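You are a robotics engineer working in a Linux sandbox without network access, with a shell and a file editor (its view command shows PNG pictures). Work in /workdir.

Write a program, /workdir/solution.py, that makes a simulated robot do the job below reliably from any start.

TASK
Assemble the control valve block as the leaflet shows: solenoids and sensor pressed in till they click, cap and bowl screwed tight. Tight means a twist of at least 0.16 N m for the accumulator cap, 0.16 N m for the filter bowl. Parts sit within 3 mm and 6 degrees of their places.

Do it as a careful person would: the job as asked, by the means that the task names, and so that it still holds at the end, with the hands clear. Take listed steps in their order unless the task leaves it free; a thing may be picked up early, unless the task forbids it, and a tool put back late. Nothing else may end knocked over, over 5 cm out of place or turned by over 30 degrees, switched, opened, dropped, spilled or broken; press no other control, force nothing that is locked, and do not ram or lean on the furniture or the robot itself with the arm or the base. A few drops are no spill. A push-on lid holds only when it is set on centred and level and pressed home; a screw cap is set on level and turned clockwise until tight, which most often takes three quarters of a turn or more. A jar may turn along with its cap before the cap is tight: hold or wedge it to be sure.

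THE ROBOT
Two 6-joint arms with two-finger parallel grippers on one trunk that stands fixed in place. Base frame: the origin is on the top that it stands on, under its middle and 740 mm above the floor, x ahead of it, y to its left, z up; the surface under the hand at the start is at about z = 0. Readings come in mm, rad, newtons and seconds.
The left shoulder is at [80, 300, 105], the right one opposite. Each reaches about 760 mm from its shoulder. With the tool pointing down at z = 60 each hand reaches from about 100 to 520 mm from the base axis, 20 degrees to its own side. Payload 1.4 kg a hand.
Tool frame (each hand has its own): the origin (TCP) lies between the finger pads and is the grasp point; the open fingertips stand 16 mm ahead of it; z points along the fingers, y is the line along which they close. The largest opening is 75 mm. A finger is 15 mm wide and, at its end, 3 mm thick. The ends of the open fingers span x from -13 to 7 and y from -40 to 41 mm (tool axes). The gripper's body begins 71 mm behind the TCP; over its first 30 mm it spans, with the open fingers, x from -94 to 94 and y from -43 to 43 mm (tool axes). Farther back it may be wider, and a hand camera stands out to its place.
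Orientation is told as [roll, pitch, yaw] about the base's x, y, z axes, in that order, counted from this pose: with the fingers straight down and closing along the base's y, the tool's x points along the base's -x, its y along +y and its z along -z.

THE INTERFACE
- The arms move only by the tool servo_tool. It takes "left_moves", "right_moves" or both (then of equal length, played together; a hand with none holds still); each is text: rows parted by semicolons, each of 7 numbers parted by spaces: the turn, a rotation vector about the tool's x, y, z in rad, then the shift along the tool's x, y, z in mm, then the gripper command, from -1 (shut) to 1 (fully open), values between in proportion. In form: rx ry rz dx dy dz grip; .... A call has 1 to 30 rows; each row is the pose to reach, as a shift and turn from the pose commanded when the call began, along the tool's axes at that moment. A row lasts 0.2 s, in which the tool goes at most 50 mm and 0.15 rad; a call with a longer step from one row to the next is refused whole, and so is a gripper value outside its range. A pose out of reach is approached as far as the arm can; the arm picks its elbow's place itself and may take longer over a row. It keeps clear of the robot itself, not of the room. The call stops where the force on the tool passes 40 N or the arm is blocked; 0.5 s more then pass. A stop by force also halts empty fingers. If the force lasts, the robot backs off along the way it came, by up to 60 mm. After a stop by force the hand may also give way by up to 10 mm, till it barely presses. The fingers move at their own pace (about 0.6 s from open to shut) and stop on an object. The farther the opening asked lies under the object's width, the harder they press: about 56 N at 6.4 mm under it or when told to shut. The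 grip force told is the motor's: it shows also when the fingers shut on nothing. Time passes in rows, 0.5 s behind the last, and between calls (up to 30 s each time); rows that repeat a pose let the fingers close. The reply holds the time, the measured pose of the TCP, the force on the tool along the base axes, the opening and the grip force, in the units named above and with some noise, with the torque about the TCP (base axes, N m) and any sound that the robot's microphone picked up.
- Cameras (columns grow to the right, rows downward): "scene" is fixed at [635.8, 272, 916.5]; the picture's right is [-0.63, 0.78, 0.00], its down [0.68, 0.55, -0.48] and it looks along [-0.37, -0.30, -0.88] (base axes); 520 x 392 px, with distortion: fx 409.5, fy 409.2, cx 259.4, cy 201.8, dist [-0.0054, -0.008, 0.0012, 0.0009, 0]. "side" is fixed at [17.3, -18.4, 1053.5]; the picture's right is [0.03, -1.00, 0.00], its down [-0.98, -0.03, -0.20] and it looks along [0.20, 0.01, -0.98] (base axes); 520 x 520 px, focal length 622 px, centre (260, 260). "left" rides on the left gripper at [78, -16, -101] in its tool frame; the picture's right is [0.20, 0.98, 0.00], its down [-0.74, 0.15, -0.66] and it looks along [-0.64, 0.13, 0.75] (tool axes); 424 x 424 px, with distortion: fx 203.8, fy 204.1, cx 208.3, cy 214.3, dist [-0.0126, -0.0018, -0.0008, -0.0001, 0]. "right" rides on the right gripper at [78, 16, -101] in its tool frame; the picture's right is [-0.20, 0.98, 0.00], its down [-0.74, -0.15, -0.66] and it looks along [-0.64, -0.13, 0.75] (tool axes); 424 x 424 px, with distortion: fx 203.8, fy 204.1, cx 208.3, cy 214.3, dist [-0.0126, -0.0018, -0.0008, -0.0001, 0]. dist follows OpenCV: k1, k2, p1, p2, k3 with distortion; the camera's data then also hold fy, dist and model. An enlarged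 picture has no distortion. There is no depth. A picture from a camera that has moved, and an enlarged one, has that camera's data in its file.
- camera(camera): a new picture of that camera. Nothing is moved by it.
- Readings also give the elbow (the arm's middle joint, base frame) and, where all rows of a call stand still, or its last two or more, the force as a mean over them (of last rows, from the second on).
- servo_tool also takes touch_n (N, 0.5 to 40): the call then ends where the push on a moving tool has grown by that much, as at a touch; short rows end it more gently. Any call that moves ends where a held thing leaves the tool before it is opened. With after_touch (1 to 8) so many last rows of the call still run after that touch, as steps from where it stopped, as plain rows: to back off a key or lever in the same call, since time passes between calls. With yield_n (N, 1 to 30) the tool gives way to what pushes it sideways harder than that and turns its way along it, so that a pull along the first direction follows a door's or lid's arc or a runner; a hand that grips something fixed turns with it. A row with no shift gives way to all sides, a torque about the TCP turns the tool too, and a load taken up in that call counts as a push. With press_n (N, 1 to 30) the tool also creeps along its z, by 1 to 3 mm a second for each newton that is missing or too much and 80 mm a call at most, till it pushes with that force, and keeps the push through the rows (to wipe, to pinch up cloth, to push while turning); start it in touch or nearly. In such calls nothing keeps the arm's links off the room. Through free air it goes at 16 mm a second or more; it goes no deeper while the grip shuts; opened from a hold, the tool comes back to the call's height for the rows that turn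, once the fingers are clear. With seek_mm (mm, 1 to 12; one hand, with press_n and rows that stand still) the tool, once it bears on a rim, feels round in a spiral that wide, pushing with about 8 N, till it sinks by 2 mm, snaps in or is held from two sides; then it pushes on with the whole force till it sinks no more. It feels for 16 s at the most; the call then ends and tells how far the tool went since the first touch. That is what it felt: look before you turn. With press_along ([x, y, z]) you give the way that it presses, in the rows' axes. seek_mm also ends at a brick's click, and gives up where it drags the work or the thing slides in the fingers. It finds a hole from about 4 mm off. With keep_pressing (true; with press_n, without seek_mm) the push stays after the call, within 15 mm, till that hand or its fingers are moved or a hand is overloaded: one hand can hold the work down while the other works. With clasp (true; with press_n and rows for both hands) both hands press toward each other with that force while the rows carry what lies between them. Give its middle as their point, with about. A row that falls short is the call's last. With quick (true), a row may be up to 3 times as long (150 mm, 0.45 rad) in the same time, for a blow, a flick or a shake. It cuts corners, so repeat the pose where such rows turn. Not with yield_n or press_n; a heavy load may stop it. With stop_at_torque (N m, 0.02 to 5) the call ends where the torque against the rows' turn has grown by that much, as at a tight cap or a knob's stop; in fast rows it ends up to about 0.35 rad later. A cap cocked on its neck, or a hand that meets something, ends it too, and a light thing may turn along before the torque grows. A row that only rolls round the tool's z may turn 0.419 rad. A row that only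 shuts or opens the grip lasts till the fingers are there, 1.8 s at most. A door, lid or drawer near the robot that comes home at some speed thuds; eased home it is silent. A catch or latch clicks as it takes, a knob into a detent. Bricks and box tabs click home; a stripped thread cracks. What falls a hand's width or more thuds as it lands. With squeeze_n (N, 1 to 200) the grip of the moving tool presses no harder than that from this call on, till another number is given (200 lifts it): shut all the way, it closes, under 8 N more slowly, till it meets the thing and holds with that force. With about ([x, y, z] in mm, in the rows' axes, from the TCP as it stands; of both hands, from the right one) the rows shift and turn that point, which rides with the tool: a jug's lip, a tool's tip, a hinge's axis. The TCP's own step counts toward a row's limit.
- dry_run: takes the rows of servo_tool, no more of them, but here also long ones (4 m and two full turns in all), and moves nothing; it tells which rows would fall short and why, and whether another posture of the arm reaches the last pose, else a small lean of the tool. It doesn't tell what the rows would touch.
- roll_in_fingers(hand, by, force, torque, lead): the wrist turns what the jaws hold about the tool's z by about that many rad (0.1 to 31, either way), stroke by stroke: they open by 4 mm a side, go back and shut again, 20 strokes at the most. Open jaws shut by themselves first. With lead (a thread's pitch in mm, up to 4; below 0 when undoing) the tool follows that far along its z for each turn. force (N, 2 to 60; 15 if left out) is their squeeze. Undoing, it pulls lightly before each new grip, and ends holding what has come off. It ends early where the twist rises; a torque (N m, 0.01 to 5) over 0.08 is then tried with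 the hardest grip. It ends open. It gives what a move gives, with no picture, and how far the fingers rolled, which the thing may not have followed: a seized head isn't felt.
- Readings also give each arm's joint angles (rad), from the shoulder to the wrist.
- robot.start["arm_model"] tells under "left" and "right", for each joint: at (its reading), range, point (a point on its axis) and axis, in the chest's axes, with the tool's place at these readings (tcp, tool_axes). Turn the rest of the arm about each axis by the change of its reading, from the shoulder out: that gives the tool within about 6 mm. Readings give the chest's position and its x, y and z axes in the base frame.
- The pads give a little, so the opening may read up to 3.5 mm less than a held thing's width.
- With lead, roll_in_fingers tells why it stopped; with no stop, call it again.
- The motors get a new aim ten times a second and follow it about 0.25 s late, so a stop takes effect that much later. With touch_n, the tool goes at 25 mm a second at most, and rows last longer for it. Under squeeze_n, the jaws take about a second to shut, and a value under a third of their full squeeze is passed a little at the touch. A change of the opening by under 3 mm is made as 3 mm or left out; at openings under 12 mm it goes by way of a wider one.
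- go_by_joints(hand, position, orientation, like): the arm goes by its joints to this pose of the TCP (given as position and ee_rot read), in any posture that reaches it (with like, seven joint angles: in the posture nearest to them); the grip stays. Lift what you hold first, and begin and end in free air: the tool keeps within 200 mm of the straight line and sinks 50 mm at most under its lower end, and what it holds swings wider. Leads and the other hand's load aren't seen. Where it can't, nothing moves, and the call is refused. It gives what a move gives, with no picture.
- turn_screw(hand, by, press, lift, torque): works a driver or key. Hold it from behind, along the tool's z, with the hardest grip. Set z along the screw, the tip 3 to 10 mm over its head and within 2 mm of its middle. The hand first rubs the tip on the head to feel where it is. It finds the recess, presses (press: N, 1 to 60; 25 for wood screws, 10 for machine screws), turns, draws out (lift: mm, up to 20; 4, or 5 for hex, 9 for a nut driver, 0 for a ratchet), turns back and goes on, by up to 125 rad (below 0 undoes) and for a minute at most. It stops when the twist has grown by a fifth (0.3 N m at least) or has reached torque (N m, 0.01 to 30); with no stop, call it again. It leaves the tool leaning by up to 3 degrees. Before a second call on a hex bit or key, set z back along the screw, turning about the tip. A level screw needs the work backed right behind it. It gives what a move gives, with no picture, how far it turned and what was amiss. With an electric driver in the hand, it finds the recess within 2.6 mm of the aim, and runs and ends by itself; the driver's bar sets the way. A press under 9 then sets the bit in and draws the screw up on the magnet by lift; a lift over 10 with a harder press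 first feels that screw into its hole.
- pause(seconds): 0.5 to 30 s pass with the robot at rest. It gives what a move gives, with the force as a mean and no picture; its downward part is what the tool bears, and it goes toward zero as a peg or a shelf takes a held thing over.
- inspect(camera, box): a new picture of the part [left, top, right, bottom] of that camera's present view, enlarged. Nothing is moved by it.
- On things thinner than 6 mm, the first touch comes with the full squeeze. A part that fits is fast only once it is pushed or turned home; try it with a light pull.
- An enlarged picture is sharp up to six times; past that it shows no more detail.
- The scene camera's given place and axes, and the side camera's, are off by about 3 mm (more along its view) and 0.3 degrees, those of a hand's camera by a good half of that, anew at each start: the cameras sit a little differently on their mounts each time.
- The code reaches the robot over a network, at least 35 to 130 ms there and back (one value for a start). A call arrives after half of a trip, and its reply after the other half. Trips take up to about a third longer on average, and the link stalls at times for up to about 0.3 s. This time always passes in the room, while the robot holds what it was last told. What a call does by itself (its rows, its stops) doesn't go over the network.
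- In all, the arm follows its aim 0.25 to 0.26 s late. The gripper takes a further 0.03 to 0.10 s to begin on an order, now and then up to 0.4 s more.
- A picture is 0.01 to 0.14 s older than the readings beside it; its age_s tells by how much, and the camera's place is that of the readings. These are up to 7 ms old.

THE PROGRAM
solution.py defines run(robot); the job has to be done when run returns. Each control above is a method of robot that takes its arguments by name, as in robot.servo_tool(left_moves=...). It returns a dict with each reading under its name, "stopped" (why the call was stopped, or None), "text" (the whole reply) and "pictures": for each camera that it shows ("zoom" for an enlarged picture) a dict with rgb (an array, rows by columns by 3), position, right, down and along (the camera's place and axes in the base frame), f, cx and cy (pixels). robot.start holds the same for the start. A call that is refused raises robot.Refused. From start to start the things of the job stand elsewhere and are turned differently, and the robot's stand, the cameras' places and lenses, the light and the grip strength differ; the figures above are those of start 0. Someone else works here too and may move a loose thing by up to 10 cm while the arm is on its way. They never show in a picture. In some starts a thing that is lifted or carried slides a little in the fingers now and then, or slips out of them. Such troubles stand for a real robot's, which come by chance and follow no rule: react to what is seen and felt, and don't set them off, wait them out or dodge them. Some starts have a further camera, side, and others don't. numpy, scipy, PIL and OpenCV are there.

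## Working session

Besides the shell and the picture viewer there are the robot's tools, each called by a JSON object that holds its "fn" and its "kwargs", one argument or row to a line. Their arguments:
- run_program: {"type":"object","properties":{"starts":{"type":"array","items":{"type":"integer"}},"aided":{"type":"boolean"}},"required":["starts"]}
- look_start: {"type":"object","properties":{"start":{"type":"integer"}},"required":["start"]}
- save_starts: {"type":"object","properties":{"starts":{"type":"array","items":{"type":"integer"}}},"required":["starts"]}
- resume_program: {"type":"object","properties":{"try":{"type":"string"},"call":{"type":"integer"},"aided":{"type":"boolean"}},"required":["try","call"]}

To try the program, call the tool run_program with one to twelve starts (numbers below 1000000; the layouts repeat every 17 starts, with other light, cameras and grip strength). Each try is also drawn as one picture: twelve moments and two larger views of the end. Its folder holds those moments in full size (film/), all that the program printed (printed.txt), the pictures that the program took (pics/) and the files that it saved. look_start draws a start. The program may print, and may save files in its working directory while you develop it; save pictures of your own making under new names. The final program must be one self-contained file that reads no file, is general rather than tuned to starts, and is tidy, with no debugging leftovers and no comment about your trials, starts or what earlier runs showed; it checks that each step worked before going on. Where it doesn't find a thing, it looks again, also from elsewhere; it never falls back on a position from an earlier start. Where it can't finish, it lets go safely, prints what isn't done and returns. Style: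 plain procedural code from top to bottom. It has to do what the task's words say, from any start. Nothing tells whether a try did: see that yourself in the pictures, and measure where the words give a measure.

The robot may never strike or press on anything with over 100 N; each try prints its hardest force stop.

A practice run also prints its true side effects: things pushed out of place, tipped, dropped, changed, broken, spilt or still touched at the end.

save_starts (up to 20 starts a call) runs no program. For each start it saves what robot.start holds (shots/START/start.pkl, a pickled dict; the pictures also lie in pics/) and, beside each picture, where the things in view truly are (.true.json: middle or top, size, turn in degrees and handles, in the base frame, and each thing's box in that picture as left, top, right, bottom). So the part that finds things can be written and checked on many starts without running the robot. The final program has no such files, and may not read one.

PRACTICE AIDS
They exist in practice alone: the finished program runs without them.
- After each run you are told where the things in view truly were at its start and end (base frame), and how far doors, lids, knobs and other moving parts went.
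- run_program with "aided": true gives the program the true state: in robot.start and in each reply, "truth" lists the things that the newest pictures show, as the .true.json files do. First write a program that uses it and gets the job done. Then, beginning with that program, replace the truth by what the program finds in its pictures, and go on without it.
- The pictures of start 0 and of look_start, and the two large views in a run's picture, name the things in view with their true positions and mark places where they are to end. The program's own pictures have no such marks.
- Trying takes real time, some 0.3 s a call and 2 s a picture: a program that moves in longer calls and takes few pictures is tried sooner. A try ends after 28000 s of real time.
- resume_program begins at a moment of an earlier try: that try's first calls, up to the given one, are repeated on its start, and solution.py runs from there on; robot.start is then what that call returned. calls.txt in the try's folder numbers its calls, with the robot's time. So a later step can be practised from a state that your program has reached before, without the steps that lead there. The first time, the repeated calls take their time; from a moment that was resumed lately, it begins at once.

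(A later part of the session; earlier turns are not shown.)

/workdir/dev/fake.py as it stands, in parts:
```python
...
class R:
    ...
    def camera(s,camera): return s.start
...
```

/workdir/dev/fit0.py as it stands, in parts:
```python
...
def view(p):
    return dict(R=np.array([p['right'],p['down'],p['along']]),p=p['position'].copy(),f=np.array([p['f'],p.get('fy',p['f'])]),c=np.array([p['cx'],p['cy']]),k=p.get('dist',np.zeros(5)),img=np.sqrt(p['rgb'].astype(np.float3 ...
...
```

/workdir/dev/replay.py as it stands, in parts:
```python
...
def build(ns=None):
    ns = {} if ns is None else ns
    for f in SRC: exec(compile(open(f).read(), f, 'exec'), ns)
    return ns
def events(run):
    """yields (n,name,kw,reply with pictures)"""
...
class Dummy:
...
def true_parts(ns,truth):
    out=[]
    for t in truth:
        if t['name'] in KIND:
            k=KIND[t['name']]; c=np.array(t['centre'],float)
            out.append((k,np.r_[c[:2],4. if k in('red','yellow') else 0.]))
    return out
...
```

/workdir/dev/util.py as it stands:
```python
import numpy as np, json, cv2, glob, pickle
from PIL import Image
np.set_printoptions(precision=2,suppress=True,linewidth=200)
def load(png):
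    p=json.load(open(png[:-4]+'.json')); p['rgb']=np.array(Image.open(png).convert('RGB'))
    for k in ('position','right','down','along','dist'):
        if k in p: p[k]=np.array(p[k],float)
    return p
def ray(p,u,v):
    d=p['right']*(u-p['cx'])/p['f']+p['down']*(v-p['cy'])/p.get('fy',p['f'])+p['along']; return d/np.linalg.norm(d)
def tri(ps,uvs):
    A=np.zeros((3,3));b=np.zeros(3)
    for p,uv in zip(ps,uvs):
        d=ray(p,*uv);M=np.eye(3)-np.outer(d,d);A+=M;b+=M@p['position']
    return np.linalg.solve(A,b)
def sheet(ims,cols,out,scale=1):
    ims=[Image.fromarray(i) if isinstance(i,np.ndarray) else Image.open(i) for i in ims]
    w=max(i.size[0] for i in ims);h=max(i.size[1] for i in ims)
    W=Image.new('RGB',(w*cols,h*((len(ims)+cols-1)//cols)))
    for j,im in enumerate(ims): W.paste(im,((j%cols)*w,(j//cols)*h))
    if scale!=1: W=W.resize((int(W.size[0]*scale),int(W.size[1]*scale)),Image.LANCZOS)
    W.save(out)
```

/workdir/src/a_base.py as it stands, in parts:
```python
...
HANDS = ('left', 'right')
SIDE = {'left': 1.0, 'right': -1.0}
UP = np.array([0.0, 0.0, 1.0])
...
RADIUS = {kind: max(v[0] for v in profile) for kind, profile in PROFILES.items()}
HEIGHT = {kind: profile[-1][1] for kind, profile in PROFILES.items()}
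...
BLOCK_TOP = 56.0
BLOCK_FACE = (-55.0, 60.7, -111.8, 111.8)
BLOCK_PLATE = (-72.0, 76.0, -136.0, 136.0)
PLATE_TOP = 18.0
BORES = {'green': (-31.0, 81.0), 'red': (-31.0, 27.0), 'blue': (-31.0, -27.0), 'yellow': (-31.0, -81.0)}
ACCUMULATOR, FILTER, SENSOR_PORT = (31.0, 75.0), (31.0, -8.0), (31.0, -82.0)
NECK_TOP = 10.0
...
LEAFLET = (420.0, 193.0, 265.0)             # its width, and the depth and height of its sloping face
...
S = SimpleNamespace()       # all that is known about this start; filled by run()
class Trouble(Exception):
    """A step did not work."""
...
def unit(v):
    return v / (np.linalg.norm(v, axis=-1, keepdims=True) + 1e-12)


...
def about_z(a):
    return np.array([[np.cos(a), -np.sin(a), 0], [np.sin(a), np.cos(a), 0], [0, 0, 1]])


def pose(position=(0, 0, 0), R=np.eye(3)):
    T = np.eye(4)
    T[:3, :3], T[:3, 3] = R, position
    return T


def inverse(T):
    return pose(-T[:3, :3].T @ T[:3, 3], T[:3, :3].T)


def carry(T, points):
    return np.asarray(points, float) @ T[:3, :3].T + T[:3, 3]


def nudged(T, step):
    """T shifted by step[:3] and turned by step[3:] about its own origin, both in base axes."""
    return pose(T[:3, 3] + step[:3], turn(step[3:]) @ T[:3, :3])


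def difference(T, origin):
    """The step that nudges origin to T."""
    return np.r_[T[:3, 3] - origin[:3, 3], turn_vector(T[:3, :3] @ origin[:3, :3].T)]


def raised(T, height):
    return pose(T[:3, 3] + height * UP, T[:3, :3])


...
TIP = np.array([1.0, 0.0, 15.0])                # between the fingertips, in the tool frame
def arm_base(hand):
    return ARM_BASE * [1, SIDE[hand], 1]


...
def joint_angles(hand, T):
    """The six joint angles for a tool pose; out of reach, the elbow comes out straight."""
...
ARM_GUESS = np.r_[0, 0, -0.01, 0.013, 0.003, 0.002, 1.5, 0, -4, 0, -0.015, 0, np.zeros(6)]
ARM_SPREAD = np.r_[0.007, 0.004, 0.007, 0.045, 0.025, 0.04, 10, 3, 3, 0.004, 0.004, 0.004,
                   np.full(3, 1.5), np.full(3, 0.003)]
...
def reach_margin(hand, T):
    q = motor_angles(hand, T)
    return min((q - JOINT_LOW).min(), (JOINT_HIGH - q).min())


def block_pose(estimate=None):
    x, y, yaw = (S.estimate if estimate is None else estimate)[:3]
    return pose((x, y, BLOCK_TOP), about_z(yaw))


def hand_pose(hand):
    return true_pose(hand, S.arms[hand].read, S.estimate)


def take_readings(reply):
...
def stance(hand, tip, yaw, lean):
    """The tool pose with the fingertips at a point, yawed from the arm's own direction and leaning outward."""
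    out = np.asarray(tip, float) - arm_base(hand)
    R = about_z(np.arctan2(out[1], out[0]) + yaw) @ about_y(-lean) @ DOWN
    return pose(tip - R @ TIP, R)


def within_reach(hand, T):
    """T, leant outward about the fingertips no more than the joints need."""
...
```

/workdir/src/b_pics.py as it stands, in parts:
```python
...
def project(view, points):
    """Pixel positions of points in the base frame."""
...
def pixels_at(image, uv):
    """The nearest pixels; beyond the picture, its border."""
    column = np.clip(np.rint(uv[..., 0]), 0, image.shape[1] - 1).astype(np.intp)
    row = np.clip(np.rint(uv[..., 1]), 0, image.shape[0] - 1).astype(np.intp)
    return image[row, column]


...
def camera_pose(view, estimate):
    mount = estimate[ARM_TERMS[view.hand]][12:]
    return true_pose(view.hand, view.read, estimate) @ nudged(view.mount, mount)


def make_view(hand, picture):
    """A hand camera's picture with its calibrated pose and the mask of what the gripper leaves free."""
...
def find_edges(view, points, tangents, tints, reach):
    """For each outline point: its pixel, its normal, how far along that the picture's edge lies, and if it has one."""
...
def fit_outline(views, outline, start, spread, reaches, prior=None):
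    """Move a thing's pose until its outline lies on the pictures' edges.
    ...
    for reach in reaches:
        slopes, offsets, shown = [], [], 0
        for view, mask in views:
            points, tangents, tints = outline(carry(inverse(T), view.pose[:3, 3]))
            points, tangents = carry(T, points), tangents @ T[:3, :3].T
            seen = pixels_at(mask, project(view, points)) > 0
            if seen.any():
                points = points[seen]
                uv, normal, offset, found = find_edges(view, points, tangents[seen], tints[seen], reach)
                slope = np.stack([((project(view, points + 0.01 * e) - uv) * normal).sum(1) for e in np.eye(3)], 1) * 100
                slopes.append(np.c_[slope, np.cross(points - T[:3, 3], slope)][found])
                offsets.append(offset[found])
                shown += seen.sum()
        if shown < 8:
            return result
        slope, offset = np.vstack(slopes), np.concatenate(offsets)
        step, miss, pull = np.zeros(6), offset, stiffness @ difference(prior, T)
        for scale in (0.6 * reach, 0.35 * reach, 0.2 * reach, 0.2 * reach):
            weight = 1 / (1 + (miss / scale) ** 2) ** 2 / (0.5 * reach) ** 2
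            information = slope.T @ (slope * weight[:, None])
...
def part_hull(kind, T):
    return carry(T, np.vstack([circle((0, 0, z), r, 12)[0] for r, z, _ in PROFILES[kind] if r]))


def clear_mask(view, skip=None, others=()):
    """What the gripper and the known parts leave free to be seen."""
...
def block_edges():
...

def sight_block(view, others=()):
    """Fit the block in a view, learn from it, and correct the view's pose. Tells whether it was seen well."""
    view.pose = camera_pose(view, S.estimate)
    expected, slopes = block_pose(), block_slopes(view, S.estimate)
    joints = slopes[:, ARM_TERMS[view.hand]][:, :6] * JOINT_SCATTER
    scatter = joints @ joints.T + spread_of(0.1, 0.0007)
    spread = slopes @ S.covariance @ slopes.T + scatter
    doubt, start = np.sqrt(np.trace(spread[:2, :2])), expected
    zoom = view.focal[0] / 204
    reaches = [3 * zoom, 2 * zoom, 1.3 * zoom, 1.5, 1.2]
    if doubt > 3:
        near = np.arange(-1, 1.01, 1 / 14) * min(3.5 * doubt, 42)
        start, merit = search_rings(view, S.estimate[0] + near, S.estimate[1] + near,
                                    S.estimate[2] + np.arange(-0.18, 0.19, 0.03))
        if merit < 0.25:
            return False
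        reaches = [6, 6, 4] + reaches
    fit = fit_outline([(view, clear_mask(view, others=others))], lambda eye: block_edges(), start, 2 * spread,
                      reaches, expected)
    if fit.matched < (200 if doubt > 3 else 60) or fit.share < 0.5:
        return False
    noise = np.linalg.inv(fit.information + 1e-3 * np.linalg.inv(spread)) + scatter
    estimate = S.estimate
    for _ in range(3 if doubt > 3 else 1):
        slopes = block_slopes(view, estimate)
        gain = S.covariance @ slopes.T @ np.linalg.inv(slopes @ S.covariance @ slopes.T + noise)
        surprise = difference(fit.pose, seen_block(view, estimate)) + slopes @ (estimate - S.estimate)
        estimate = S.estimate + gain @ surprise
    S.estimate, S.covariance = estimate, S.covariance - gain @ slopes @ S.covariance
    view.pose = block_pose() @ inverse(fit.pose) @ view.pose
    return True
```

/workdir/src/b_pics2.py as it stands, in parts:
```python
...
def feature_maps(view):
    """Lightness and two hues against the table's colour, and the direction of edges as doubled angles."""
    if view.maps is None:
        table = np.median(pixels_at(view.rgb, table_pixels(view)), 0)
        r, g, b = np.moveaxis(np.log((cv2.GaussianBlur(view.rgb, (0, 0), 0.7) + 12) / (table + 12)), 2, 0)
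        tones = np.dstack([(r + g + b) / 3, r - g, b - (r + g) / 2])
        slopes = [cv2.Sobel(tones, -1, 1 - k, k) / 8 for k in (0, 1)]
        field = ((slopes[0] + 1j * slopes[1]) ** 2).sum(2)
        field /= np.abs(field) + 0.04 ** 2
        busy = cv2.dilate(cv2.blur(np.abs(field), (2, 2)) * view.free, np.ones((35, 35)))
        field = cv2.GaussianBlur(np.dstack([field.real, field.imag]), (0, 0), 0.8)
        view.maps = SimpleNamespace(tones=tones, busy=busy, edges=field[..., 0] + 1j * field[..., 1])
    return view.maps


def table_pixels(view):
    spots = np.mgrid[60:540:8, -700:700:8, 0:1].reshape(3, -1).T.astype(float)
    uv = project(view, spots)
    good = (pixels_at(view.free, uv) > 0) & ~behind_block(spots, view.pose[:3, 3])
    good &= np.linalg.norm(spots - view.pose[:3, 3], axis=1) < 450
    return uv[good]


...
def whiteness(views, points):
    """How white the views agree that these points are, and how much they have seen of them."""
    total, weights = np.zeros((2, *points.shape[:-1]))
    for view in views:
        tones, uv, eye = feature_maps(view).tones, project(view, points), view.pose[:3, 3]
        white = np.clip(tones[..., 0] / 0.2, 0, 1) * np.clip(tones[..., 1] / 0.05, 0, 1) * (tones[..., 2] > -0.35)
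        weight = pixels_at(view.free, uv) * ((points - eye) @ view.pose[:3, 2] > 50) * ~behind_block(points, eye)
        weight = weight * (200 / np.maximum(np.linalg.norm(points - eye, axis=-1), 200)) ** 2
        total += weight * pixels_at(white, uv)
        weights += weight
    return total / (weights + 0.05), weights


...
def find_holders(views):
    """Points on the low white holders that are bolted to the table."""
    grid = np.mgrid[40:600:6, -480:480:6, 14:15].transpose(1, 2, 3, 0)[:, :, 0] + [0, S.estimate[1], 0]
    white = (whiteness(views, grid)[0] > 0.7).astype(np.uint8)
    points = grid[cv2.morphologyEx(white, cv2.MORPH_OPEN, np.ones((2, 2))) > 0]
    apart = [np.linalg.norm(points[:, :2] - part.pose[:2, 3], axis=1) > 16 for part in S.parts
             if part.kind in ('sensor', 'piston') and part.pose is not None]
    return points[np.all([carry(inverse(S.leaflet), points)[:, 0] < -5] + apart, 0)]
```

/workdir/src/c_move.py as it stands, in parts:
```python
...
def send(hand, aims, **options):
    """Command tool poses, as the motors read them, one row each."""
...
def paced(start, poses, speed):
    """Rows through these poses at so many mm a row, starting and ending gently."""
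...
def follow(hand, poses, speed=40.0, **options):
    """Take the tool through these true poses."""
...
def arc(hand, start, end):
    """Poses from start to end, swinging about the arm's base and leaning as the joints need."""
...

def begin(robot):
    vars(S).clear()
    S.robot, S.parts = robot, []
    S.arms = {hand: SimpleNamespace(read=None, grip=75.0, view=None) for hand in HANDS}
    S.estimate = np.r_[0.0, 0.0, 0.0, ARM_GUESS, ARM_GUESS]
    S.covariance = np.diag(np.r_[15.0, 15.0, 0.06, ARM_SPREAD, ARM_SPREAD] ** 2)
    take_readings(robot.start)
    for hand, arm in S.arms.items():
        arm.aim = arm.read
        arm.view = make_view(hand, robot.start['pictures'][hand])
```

View /tmp/s.png

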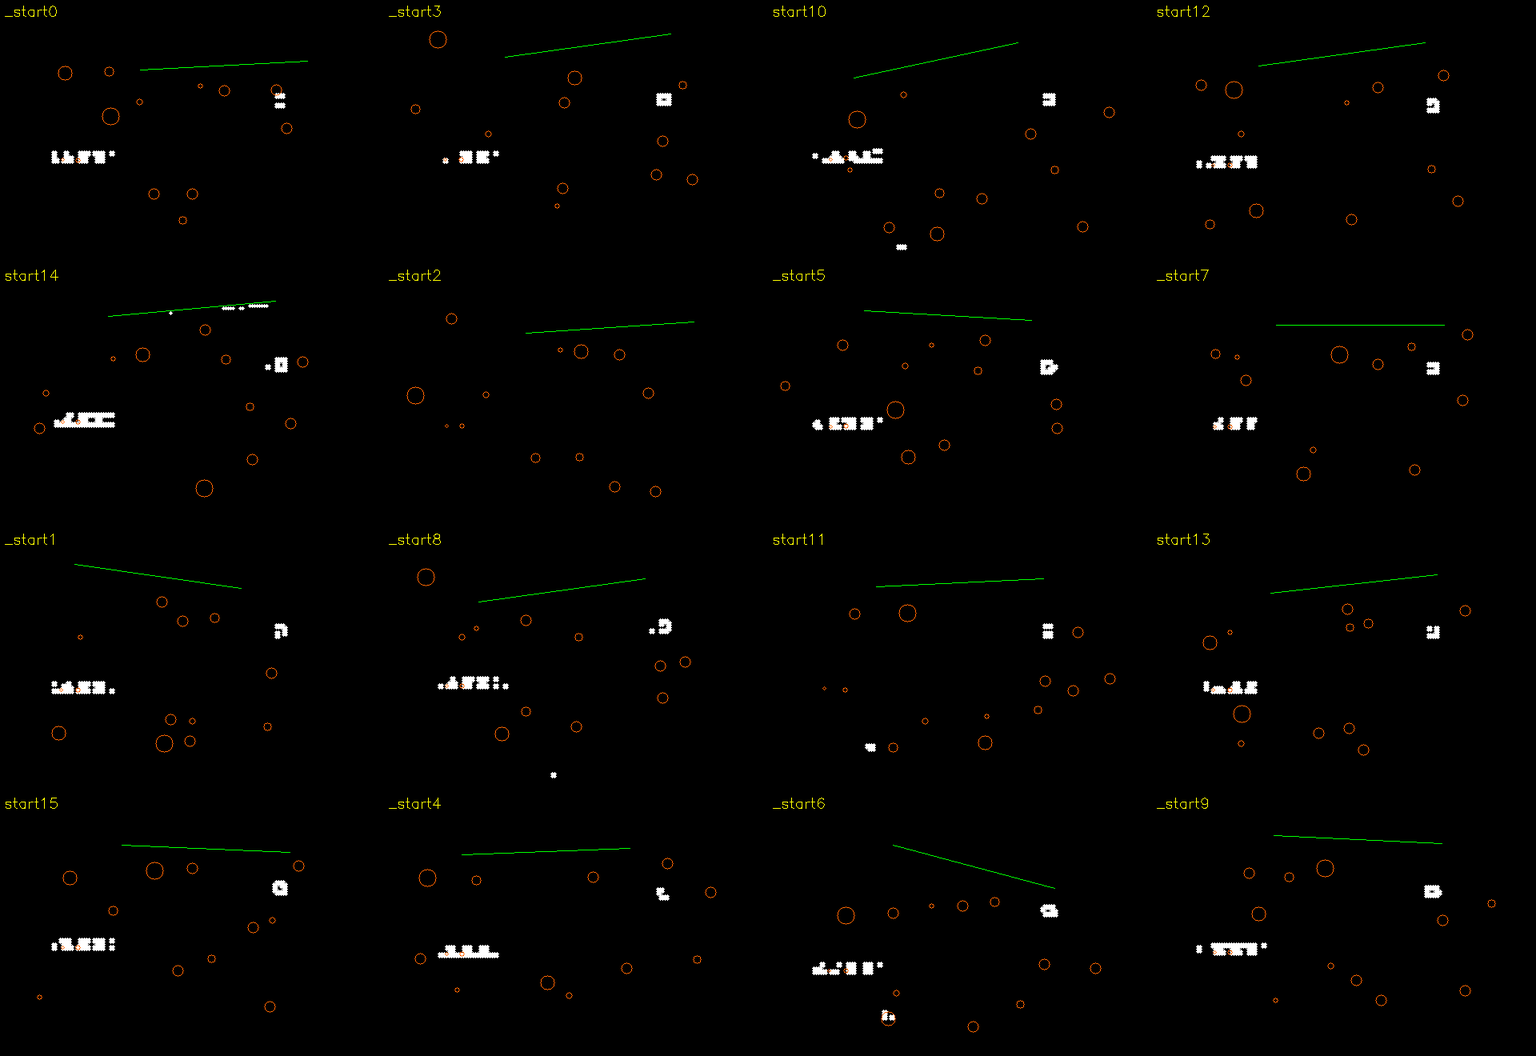

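```bash
cd /workdir/src; python3 - <<'EOF'
s=open('b_pics2.py').read()
s=s.replace('''        view.maps = SimpleNamespace(tones=tones, busy=busy, edges=field[..., 0] + 1j * field[..., 1])''','''        bright = np.clip(0.6 * np.log(267 / (table + 12)).mean(), 0.05, 0.2)
        white = np.clip(tones[..., 0] / bright, 0, 1) * np.clip(4 * tones[..., 1] / bright, 0, 1) * (tones[..., 2] > -0.35)
        view.maps = SimpleNamespace(tones=tones, busy=busy, white=white, edges=field[..., 0] + 1j * field[..., 1])''')
s=s.replace('''        tones, uv, eye = feature_maps(view).tones, project(view, points), view.pose[:3, 3]
        white = np.clip(tones[..., 0] / 0.2, 0, 1) * np.clip(tones[..., 1] / 0.05, 0, 1) * (tones[..., 2] > -0.35)
''','''        uv, eye = project(view, points), view.pose[:3, 3]
''').replace("pixels_at(white, uv)","pixels_at(feature_maps(view).white, uv)")
s=s.replace('''> 16 for part in S.parts
             if part.kind in ('sensor', 'piston') and part.pose is not None]''','''> RADIUS[part.kind] + 6
             for part in S.parts if part.kind not in BORES and part.pose is not None]''').replace("[:, 0] < -5]","[:, 0] < -15]")
s=s.replace('''        table = np.median(pixels_at(view.rgb, table_pixels(view)), 0)
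''','''        table = np.median(pixels_at(view.rgb, table_pixels(view)), 0)
''')
open('b_pics2.py','w').write(s)

s=open('b_pics.py').read()
s=s.replace('''def sight_block(view, others=()):
    """Fit the block in a view, learn from it, and correct the view's pose. Tells whether it was seen well."""
    view.pose = camera_pose(view, S.estimate)
''','''def sight_block(view, closer=(), others=()):
    """Fit the block in a view and its enlargements, learn from it, and correct their pose. Tells if it was seen."""
    views = [view, *closer]
    for each in views:
        each.pose = camera_pose(view, S.estimate)
''')
s=s.replace('''    zoom = view.focal[0] / 204
    reaches = [3 * zoom, 2 * zoom, 1.3 * zoom, 1.5, 1.2]
''','''    reaches = [3, 2, 1.5, 1.2, 1]
''')
s=s.replace('''    fit = fit_outline([(view, clear_mask(view, others=others))], lambda eye: block_edges(), start, 2 * spread,
                      reaches, expected)''','''    fit = fit_outline([(each, clear_mask(each, others=others)) for each in views], lambda eye: block_edges(), start,
                      2 * spread, reaches, expected)''')
s=s.replace('''    view.pose = block_pose() @ inverse(fit.pose) @ view.pose
''','''    for each in views:
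        each.pose = block_pose() @ inverse(fit.pose) @ each.pose
''')
s=s.replace('''                uv, normal, offset, found = find_edges(view, points, tangents[seen], tints[seen], reach)
                slope = np.stack([((project(view, points + 0.01 * e) - uv) * normal).sum(1) for e in np.eye(3)], 1) * 100
                slopes.append(np.c_[slope, np.cross(points - T[:3, 3], slope)][found])
                offsets.append(offset[found])''','''                zoom = (view.focal[0] / 204) ** (1 if reach > 1.5 else 0.5)
                uv, normal, offset, found = find_edges(view, points, tangents[seen], tints[seen], reach * zoom)
                slope = np.stack([((project(view, points + 0.01 * e) - uv) * normal).sum(1) for e in np.eye(3)], 1)
                slopes.append(np.c_[slope, np.cross(points - T[:3, 3], slope)][found] * 100 / zoom)
                offsets.append(offset[found] / zoom)''')
open('b_pics.py','w').write(s)

s=open('c_move.py').read()
a=s.index('def begin(robot)')
s=s[:a]+'''def shift(hand, step, speed=10.0, **options):
    """Move the command by a step, so that what the joints lag by stays as it is."""
    aim = S.arms[hand].aim
    return send(hand, paced(aim, [nudged(aim, np.asarray(step, float))], speed)[:30], **options)


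def approach(hand, goal, speed=10.0, **options):
    return shift(hand, difference(goal, hand_pose(hand)), speed, **options)


def settle(hand, goal, within=0.5):
    """Correct the command until the tool stands at the goal."""
    for _ in range(5):
        miss = difference(goal, hand_pose(hand))
        if np.hypot(*miss[:2]) < within and abs(miss[2]) < 3 * within and np.linalg.norm(miss[3:]) < 0.012:
            break
        shift(hand, miss)


def set_grip(hand, width, squeeze=200):
    S.arms[hand].grip = width
    return send(hand, [S.arms[hand].aim] * 2, squeeze_n=squeeze)


def begin(robot):
    vars(S).clear()
    S.robot, S.parts, S.holders, S.leaflet = robot, [], np.zeros((0, 3)), None
    S.arms = {hand: SimpleNamespace(grip=75.0, held=None, hold=None) for hand in HANDS}
    S.estimate = np.r_[0.0, 0.0, 0.0, ARM_GUESS, ARM_GUESS]
    S.covariance = np.diag(np.r_[15.0, 15.0, 0.06, ARM_SPREAD, ARM_SPREAD] ** 2)
    take_readings(robot.start)
    for hand, arm in S.arms.items():
        arm.aim = arm.read
        arm.view = make_view(hand, robot.start['pictures'][hand])
'''
open('c_move.py','w').write(s)
EOF
cat > d_plan.py <<'EOF'


# ---------------------------------------------------------------- keeping clear

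def box_points(low, high, counts):
    return np.stack(np.meshgrid(*[np.linspace(*v) for v in zip(low, high, counts)]), -1).reshape(-1, 3)


@lru_cache(None)
def hand_points(hand, width):
    """Points all over the fingers at this opening, the gripper's body, the wrist and the camera."""
    pieces = [box_points((-94, -44, -85), (8, 44, -62), (7, 6, 2)), box_points((-73, -29, -140), (-15, 29, -110), (3, 3, 2)),
              box_points((-135, -35, -205), (-10, 35, -140), (4, 3, 3)),
              box_points((25, -20, -122), (101, 20, -87), (6, 3, 3)) - [0, 17 * SIDE[hand], 0]]
    for z in (16, 11, 5, -2, -10, -19, -29, -40, -52):
        back, thick = (np.interp(-z, (-16, 6, 52), values) for values in ((-5, -25, -80), (3, 7.5, 27)))
        row = box_points((back, width / 2, z), (7, width / 2 + thick, z), (int((7 - back) / 9) + 2, 2, 1))
        pieces += [row, row * [1, -1, 1]]
    return np.vstack(pieces)


def posts(skip=None):
    """Upright cylinders, as x, y, radius and top, round everything small that stands in the way."""
    found = [(0, 0, 32, 1100), (0, 0, 68, 70)] + [(*arm_base(hand)[:2], 52, 150) for hand in HANDS]
    found += [(*point[:2], 9, 25) for point in S.holders]
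    found += [(*carry(block_pose(), (*neck, 0))[:2], 17, BLOCK_TOP + NECK_TOP) for neck in (ACCUMULATOR, FILTER)]
    for part in S.parts:
        if part is not skip and part.pose is not None:
            radius, height, slope = RADIUS[part.kind], HEIGHT[part.kind], np.hypot(*part.pose[:2, 2])
            for z in (np.linspace(0, height, 5) if slope > 0.1 else [height]):
                x, y, top = carry(part.pose, z * UP)
                found.append((x, y, radius, top + slope * radius))
    return np.array(found)


def gap(points, cylinders):
    """How near these points come to the cylinders, the block or the leaflet."""
    low, high = points.min(0) - 30, points.max(0) + 30
    x, y, radius, top = cylinders.T
    near = cylinders[(x + radius > low[0]) & (x - radius < high[0]) & (y + radius > low[1]) & (y - radius < high[1])
                     & (top > low[2])]
    aside = np.linalg.norm(points[:, None, :2] - near[:, :2], axis=2) - near[:, 2]
    least = np.maximum(aside, points[:, 2:] - near[:, 3]).min(initial=30.0)
    x, y, z = carry(inverse(block_pose()), points).T
    for (x0, x1, y0, y1), top in ((BLOCK_FACE, 0), (BLOCK_PLATE, PLATE_TOP - BLOCK_TOP)):
        least = min(least, np.max([x0 - x, x - x1, y0 - y, y - y1, z - top], 0).min())
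    if S.leaflet is not None:
        (x, y, z), (width, depth, height) = carry(inverse(S.leaflet), points).T, LEAFLET
        face = (z * depth - x * height) / np.hypot(depth, height)
        least = min(least, np.max([face, np.abs(y) - width / 2, z - height], 0).min() - 4)
    return least


def hand_gap(hand, T, width, cylinders):
    """The room round a hand and what it holds."""
    arm = S.arms[hand]
    points = hand_points(hand, round(width))
    if arm.held is not None:
        points = np.vstack([points, part_hull(arm.held.kind, arm.hold)])
    other = (*arm_base(HANDS[hand == 'left'])[:2], 75, 450)
    points = carry(T, points)
    return min(gap(points, np.vstack([cylinders, other])), points[:, 2].min() + 12)


def route(hand, start, end, height, radius):
    """Poses from start to end by way of a height, swinging at no more than a radius."""
    ends = []
    for T in (start, end):
        T = raised(T, max(0.0, height - carry(T, TIP)[2]))
        out = (carry(T, TIP) - arm_base(hand)) * [1, 1, 0]
        excess = np.linalg.norm(out) - np.clip(np.linalg.norm(out), 170, radius)
        ends.append([T, pose(T[:3, 3] - excess * unit(out), T[:3, :3])])
    stops = [start] + [within_reach(hand, T) for T in ends[0] + ends[1][::-1]] + [end]
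    if any(T is None for T in stops):
        return None
    poses = [T for a, b in zip(stops, stops[1:]) for T in arc(hand, a, b)]
    return None if any(T is None for T in poses) else poses


def travel(hand, goal, width=None):
    """Go to a pose in free air by the lowest way that keeps clear, and change the opening on the way."""
    arm, start, cylinders = S.arms[hand], hand_pose(hand), posts()
    widths = {arm.width, arm.width if width is None else width}
    needed = min([14] + [hand_gap(hand, T, w, cylinders) - 3 for T in (start, goal) for w in widths])
    best, most = None, -np.inf
    for height, radius in [(h, r) for r in (700, 400) for h in (0, 100, 125, 150, 175)] + [(200, 330)]:
        poses = route(hand, start, goal, height, radius)
        if poses is not None:
            room = min(hand_gap(hand, T, w, cylinders) for T in poses for w in widths)
            if room > most:
                best, most = poses, room
            if room >= needed:
                break
    if most < min(needed, 3):
        raise Trouble('there is no clear way for the %s hand' % hand)
    arm.grip = arm.grip if width is None else width
    if follow(hand, best)['stopped']:
        raise Trouble('the %s hand was stopped on its way' % hand)


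def park(hand):
    travel(hand, stance(hand, (250, 480 * SIDE[hand], 150), 0, 0.3))


def take_turn(hand):
    """Get the other hand out of this one's way."""
    if S.working not in (None, hand):
        park(S.working)
    S.working = hand


# ---------------------------------------------------------------- choosing a grasp

# For each kind: how high over its foot the fingertips take it, and how wide it is there.
GRASPS = {'piston': (19, 24), 'cap': (9, 39), 'cartridge': (22, 27), 'bowl': (24, 45), 'sensor': (23, 18),
          'solenoid': (21, 28), **{colour: (38, 8) for colour in BORES}}
OPENING = 14.0          # how much wider than a part the fingers come down over it
LEANS = (0.37, 0.5, 0.25, 0.62, 0.1, 0.75, -0.05, -0.2)


def best_yaw(hand, tip, lean, width, rises, cylinders):
    """The merit and pose of the best yaw for having the fingertips at a point, and at these heights over it."""
    best = (-np.inf, None)
    for yaw in sorted(np.arange(-1.8, 1.81, 0.15), key=abs):
        T = stance(hand, tip, yaw, lean)
        if 15 - 3 * abs(yaw) > best[0] and min(reach_margin(hand, raised(T, rise)) for rise in rises) > 0.02:
            room = min(hand_gap(hand, raised(T, rise), width, cylinders) for rise in rises)
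            merit = min(room, 15) - 3 * abs(yaw) - 3 * max(0, 6 - room)
            if room > 1.5 and merit > best[0]:
                best = (merit, T)
    return best


def plan_carry(part, foot, entry):
    """The hand and its two poses for taking a standing part and setting its foot at a point, from so far above."""
    height, width = GRASPS[part.kind]
    cylinders, best, most = posts(skip=part), None, -np.inf
    beside = cylinders[np.linalg.norm(cylinders[:, :2] - foot[:2], axis=1) > 3]
    for lean in LEANS:
        for hand in HANDS:
            cost = 12 * abs(lean - LEANS[0]) + np.linalg.norm(foot - arm_base(hand)) / 100
            if 30 - cost > most:
                pick = best_yaw(hand, carry(part.pose, height * UP), lean, width + OPENING, (0, 25, 50), cylinders)
                place = best_yaw(hand, foot + height * UP, lean, width + 8, (6, entry + 15), beside)
                if pick[0] + place[0] - cost > most:
                    best, most = SimpleNamespace(hand=hand, pick=pick[1], place=place[1]), pick[0] + place[0] - cost
    return best
EOF
cat > ../dev/t11.py <<'EOF'
from replay import *
ns=build(globals())
SE={'piston':(ACCUMULATOR,-10,20),'cap':(ACCUMULATOR,6,20),'cartridge':(FILTER,0,10),'bowl':(FILTER,6,40),'sensor':(SENSOR_PORT,-12,12)}
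for k in BORES: SE[k]=(BORES[k],-38,38)
for run in sorted(glob.glob('../runs/01[01]_start*')):
    ev=next(events(run)); truth=ev[3]['truth']; begin(Dummy(ev[3]))
    red=[t for t in truth if t['name'].startswith('red')][0]['centre']; S.estimate[:2]=red[0]+49,red[1]-325
    S.parts=[SimpleNamespace(kind=k,pose=pose(p)) for k,p in true_parts(ns,truth)]
    S.holders=np.vstack([box_points((-61,200,0),(-37,350,0),(5,20,1)),box_points((75,-222,0),(105,-198,0),(5,4,1))])+[*S.estimate[:2],0]
    for t in truth:
        if t['name']=='leaflet': R=about_z(np.radians(t['yaw']+90)); S.leaflet=pose(np.r_[t['centre'][:2],0]-R@[96.5,0,0],R)
    out=[]; t=time.time()
    for kind,seat in [(k,SE[k]) for k in SE]+[('solenoid',(BORES[c],-6,24)) for c in BORES]:
        part=[p for p in S.parts if p.kind==kind and p.pose[2,3]<10][0]; foot=carry(block_pose(),(*seat[0],seat[1]))
        pl=plan_carry(part,foot,seat[2])
        if pl is None: out.append(kind[:3]+':NONE')
        else:
            lean=np.arcsin(-pl.pick[2,0]); y=[joint_angles(pl.hand,T)[5] for T in (pl.pick,pl.place)]
            if abs(abs(lean)-.37)>.01 or max(np.abs(y))>.5: out.append('%s:%s %.2f %.1f %.1f'%(kind[:3],pl.hand[0],lean,*y))
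        part.pose=pose(foot)
    print(run[-7:],'%.0fs'%(time.time()-t),' | '.join(out))
EOF
cd ../dev; python3 t11.py
```

```text
_start0 2s sen:r 0.50 -1.3 0.0 | gre:r 0.25 -0.1 0.0 | red:l 0.10 -0.0 -0.4 | blu:l 0.25 0.3 -0.0 | sol:r 0.62 0.0 0.0 | sol:r 0.10 0.0 1.4
_start1 2s cap:l -0.20 0.5 1.4 | bow:r 0.37 -0.8 0.0 | sen:r 0.25 0.6 0.1 | gre:l 0.10 -0.0 -0.0 | red:l 0.10 -0.0 -0.4 | blu:r 0.10 -0.3 -0.4 | sol:r 0.50 0.0 0.0 | sol:r 0.62 0.0 0.0 | sol:r 0.37 -0.9 -0.5
_start3 2s cap:l 0.25 -0.0 -0.0 | bow:l 0.50 -0.0 -0.0 | gre:l 0.10 0.5 -0.0 | red:l 0.10 0.1 0.8 | blu:l 0.10 -0.0 -0.0 | yel:l 0.10 -0.0 -0.0 | sol:l -0.05 0.3 -1.3 | sol:r 0.62 0.0 0.0
_start8 2s sen:r 0.10 0.6 0.1 | gre:l 0.10 -0.0 -0.0 | red:l 0.10 -0.0 -0.4 | blu:l 0.25 -0.0 -0.0 | sol:r 0.62 -0.3 0.0 | sol:r 0.62 0.6 0.0
start10 3s cap:r 0.37 -0.6 0.0 | car:l 0.62 -1.6 -0.0 | gre:r 0.25 0.9 0.0 | blu:r 0.25 0.0 0.0 | yel:r 0.25 0.0 0.0 | sol:r 0.37 0.7 0.2 | sol:r 0.50 0.8 -0.3 | sol:r 0.62 -0.9 -0.3 | sol:r 0.37 0.0 -1.0
start11 1s pis:l 0.37 0.7 -0.0 | cap:l 0.37 0.7 -0.0 | gre:l 0.10 0.3 -0.0 | red:l 0.10 -0.0 0.4 | blu:l 0.10 0.5 -0.3 | yel:l 0.10 -0.0 -0.0 | sol:l 0.37 -0.0 -1.0 | sol:l 0.37 -0.0 0.6 | sol:l 0.37 -0.0 -0.8
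start12 2s pis:l 0.37 0.7 -0.0 | car:l 0.50 -0.0 -0.0 | bow:r 0.62 0.0 0.0 | sen:r 0.25 0.0 0.0 | gre:r 0.10 0.0 0.0 | yel:r 0.25 0.0 0.0 | sol:r 0.37 0.7 0.2 | sol:r 0.50 0.0 -0.3 | sol:r 0.62 0.6 -0.3 | sol:r 0.37 -0.4 -1.0
start13 2s pis:r 0.37 -1.1 0.0 | cap:l 0.37 -0.8 -0.0 | sen:r 0.10 1.1 0.1 | gre:l 0.10 -0.0 -0.0 | red:l 0.10 -0.0 -0.4 | blu:l 0.25 -1.4 -0.0 | sol:r 0.62 0.0 0.0
start14 3s cap:l 0.25 0.1 -0.0 | car:l 0.37 -1.6 -0.0 | bow:r 0.37 -0.8 0.0 | sen:r 0.37 -1.3 0.0 | gre:l 0.10 -0.0 -0.0 | red:l 0.10 -0.0 -0.4 | blu:l 0.25 -0.0 -0.0 | sol:r 0.62 1.1 0.0
start15 2s sen:r 0.50 1.1 0.0 | gre:l 0.10 0.4 -0.0 | red:l 0.10 0.4 -0.6 | blu:r 0.10 0.0 -0.3 | yel:l 0.10 -0.0 -0.0 | sol:l 0.37 0.6 -0.0 | sol:r 0.37 -0.9 0.0 | sol:r 0.62 0.6 0.0
_start2 2s cap:l 0.37 -0.9 -0.0 | gre:l 0.25 -0.0 -0.0 | red:l 0.10 0.4 -0.6 | blu:l 0.10 -0.0 -0.0 | yel:l 0.10 -0.0 -0.0 | sol:r 0.62 -0.9 0.0 | sol:r 0.37 0.7 -0.3
_start4 2s car:l 0.37 1.3 -0.0 | gre:l 0.10 0.6 -0.0 | red:l 0.10 -0.0 -0.4 | blu:r 0.10 0.0 -0.4 | sol:r 0.37 0.6 -0.1 | sol:r 0.62 0.0 0.0
_start5 2s bow:l 0.37 -1.3 -0.0 | sen:l 0.25 0.7 -0.0 | gre:l 0.25 -0.0 -0.0 | red:l 0.10 0.4 -0.6 | blu:l 0.10 -0.0 -0.0 | yel:l 0.10 -0.0 -0.0 | sol:r 0.62 1.1 0.0 | sol:r 0.62 0.0 0.0
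_start6 3s cap:l 0.50 -0.5 -0.0 | sen:r -0.20 0.5 0.2 | gre:r 0.10 0.0 0.0 | red:l 0.25 0.4 -0.0 | blu:r 0.10 0.0 -0.4 | sol:r 0.37 -1.1 -0.2 | sol:r 0.62 0.6 0.0 | sol:r 0.37 0.5 -0.6
_start7 2s pis:l 0.37 0.9 -0.0 | gre:l 0.10 -0.0 -0.0 | red:l 0.10 -0.0 -0.4 | blu:r 0.10 0.0 -0.4 | sol:r 0.25 0.1 -0.1 | sol:r 0.37 -1.7 -0.2 | sol:r 0.62 0.0 0.0
_start9 2s gre:l 0.10 0.6 -0.0 | red:l 0.10 0.4 -0.6 | blu:l 0.37 0.9 -0.0 | yel:l 0.10 -0.0 -0.0 | sol:r 0.37 -1.7 0.0 | sol:r 0.62 0.0 0.0
```

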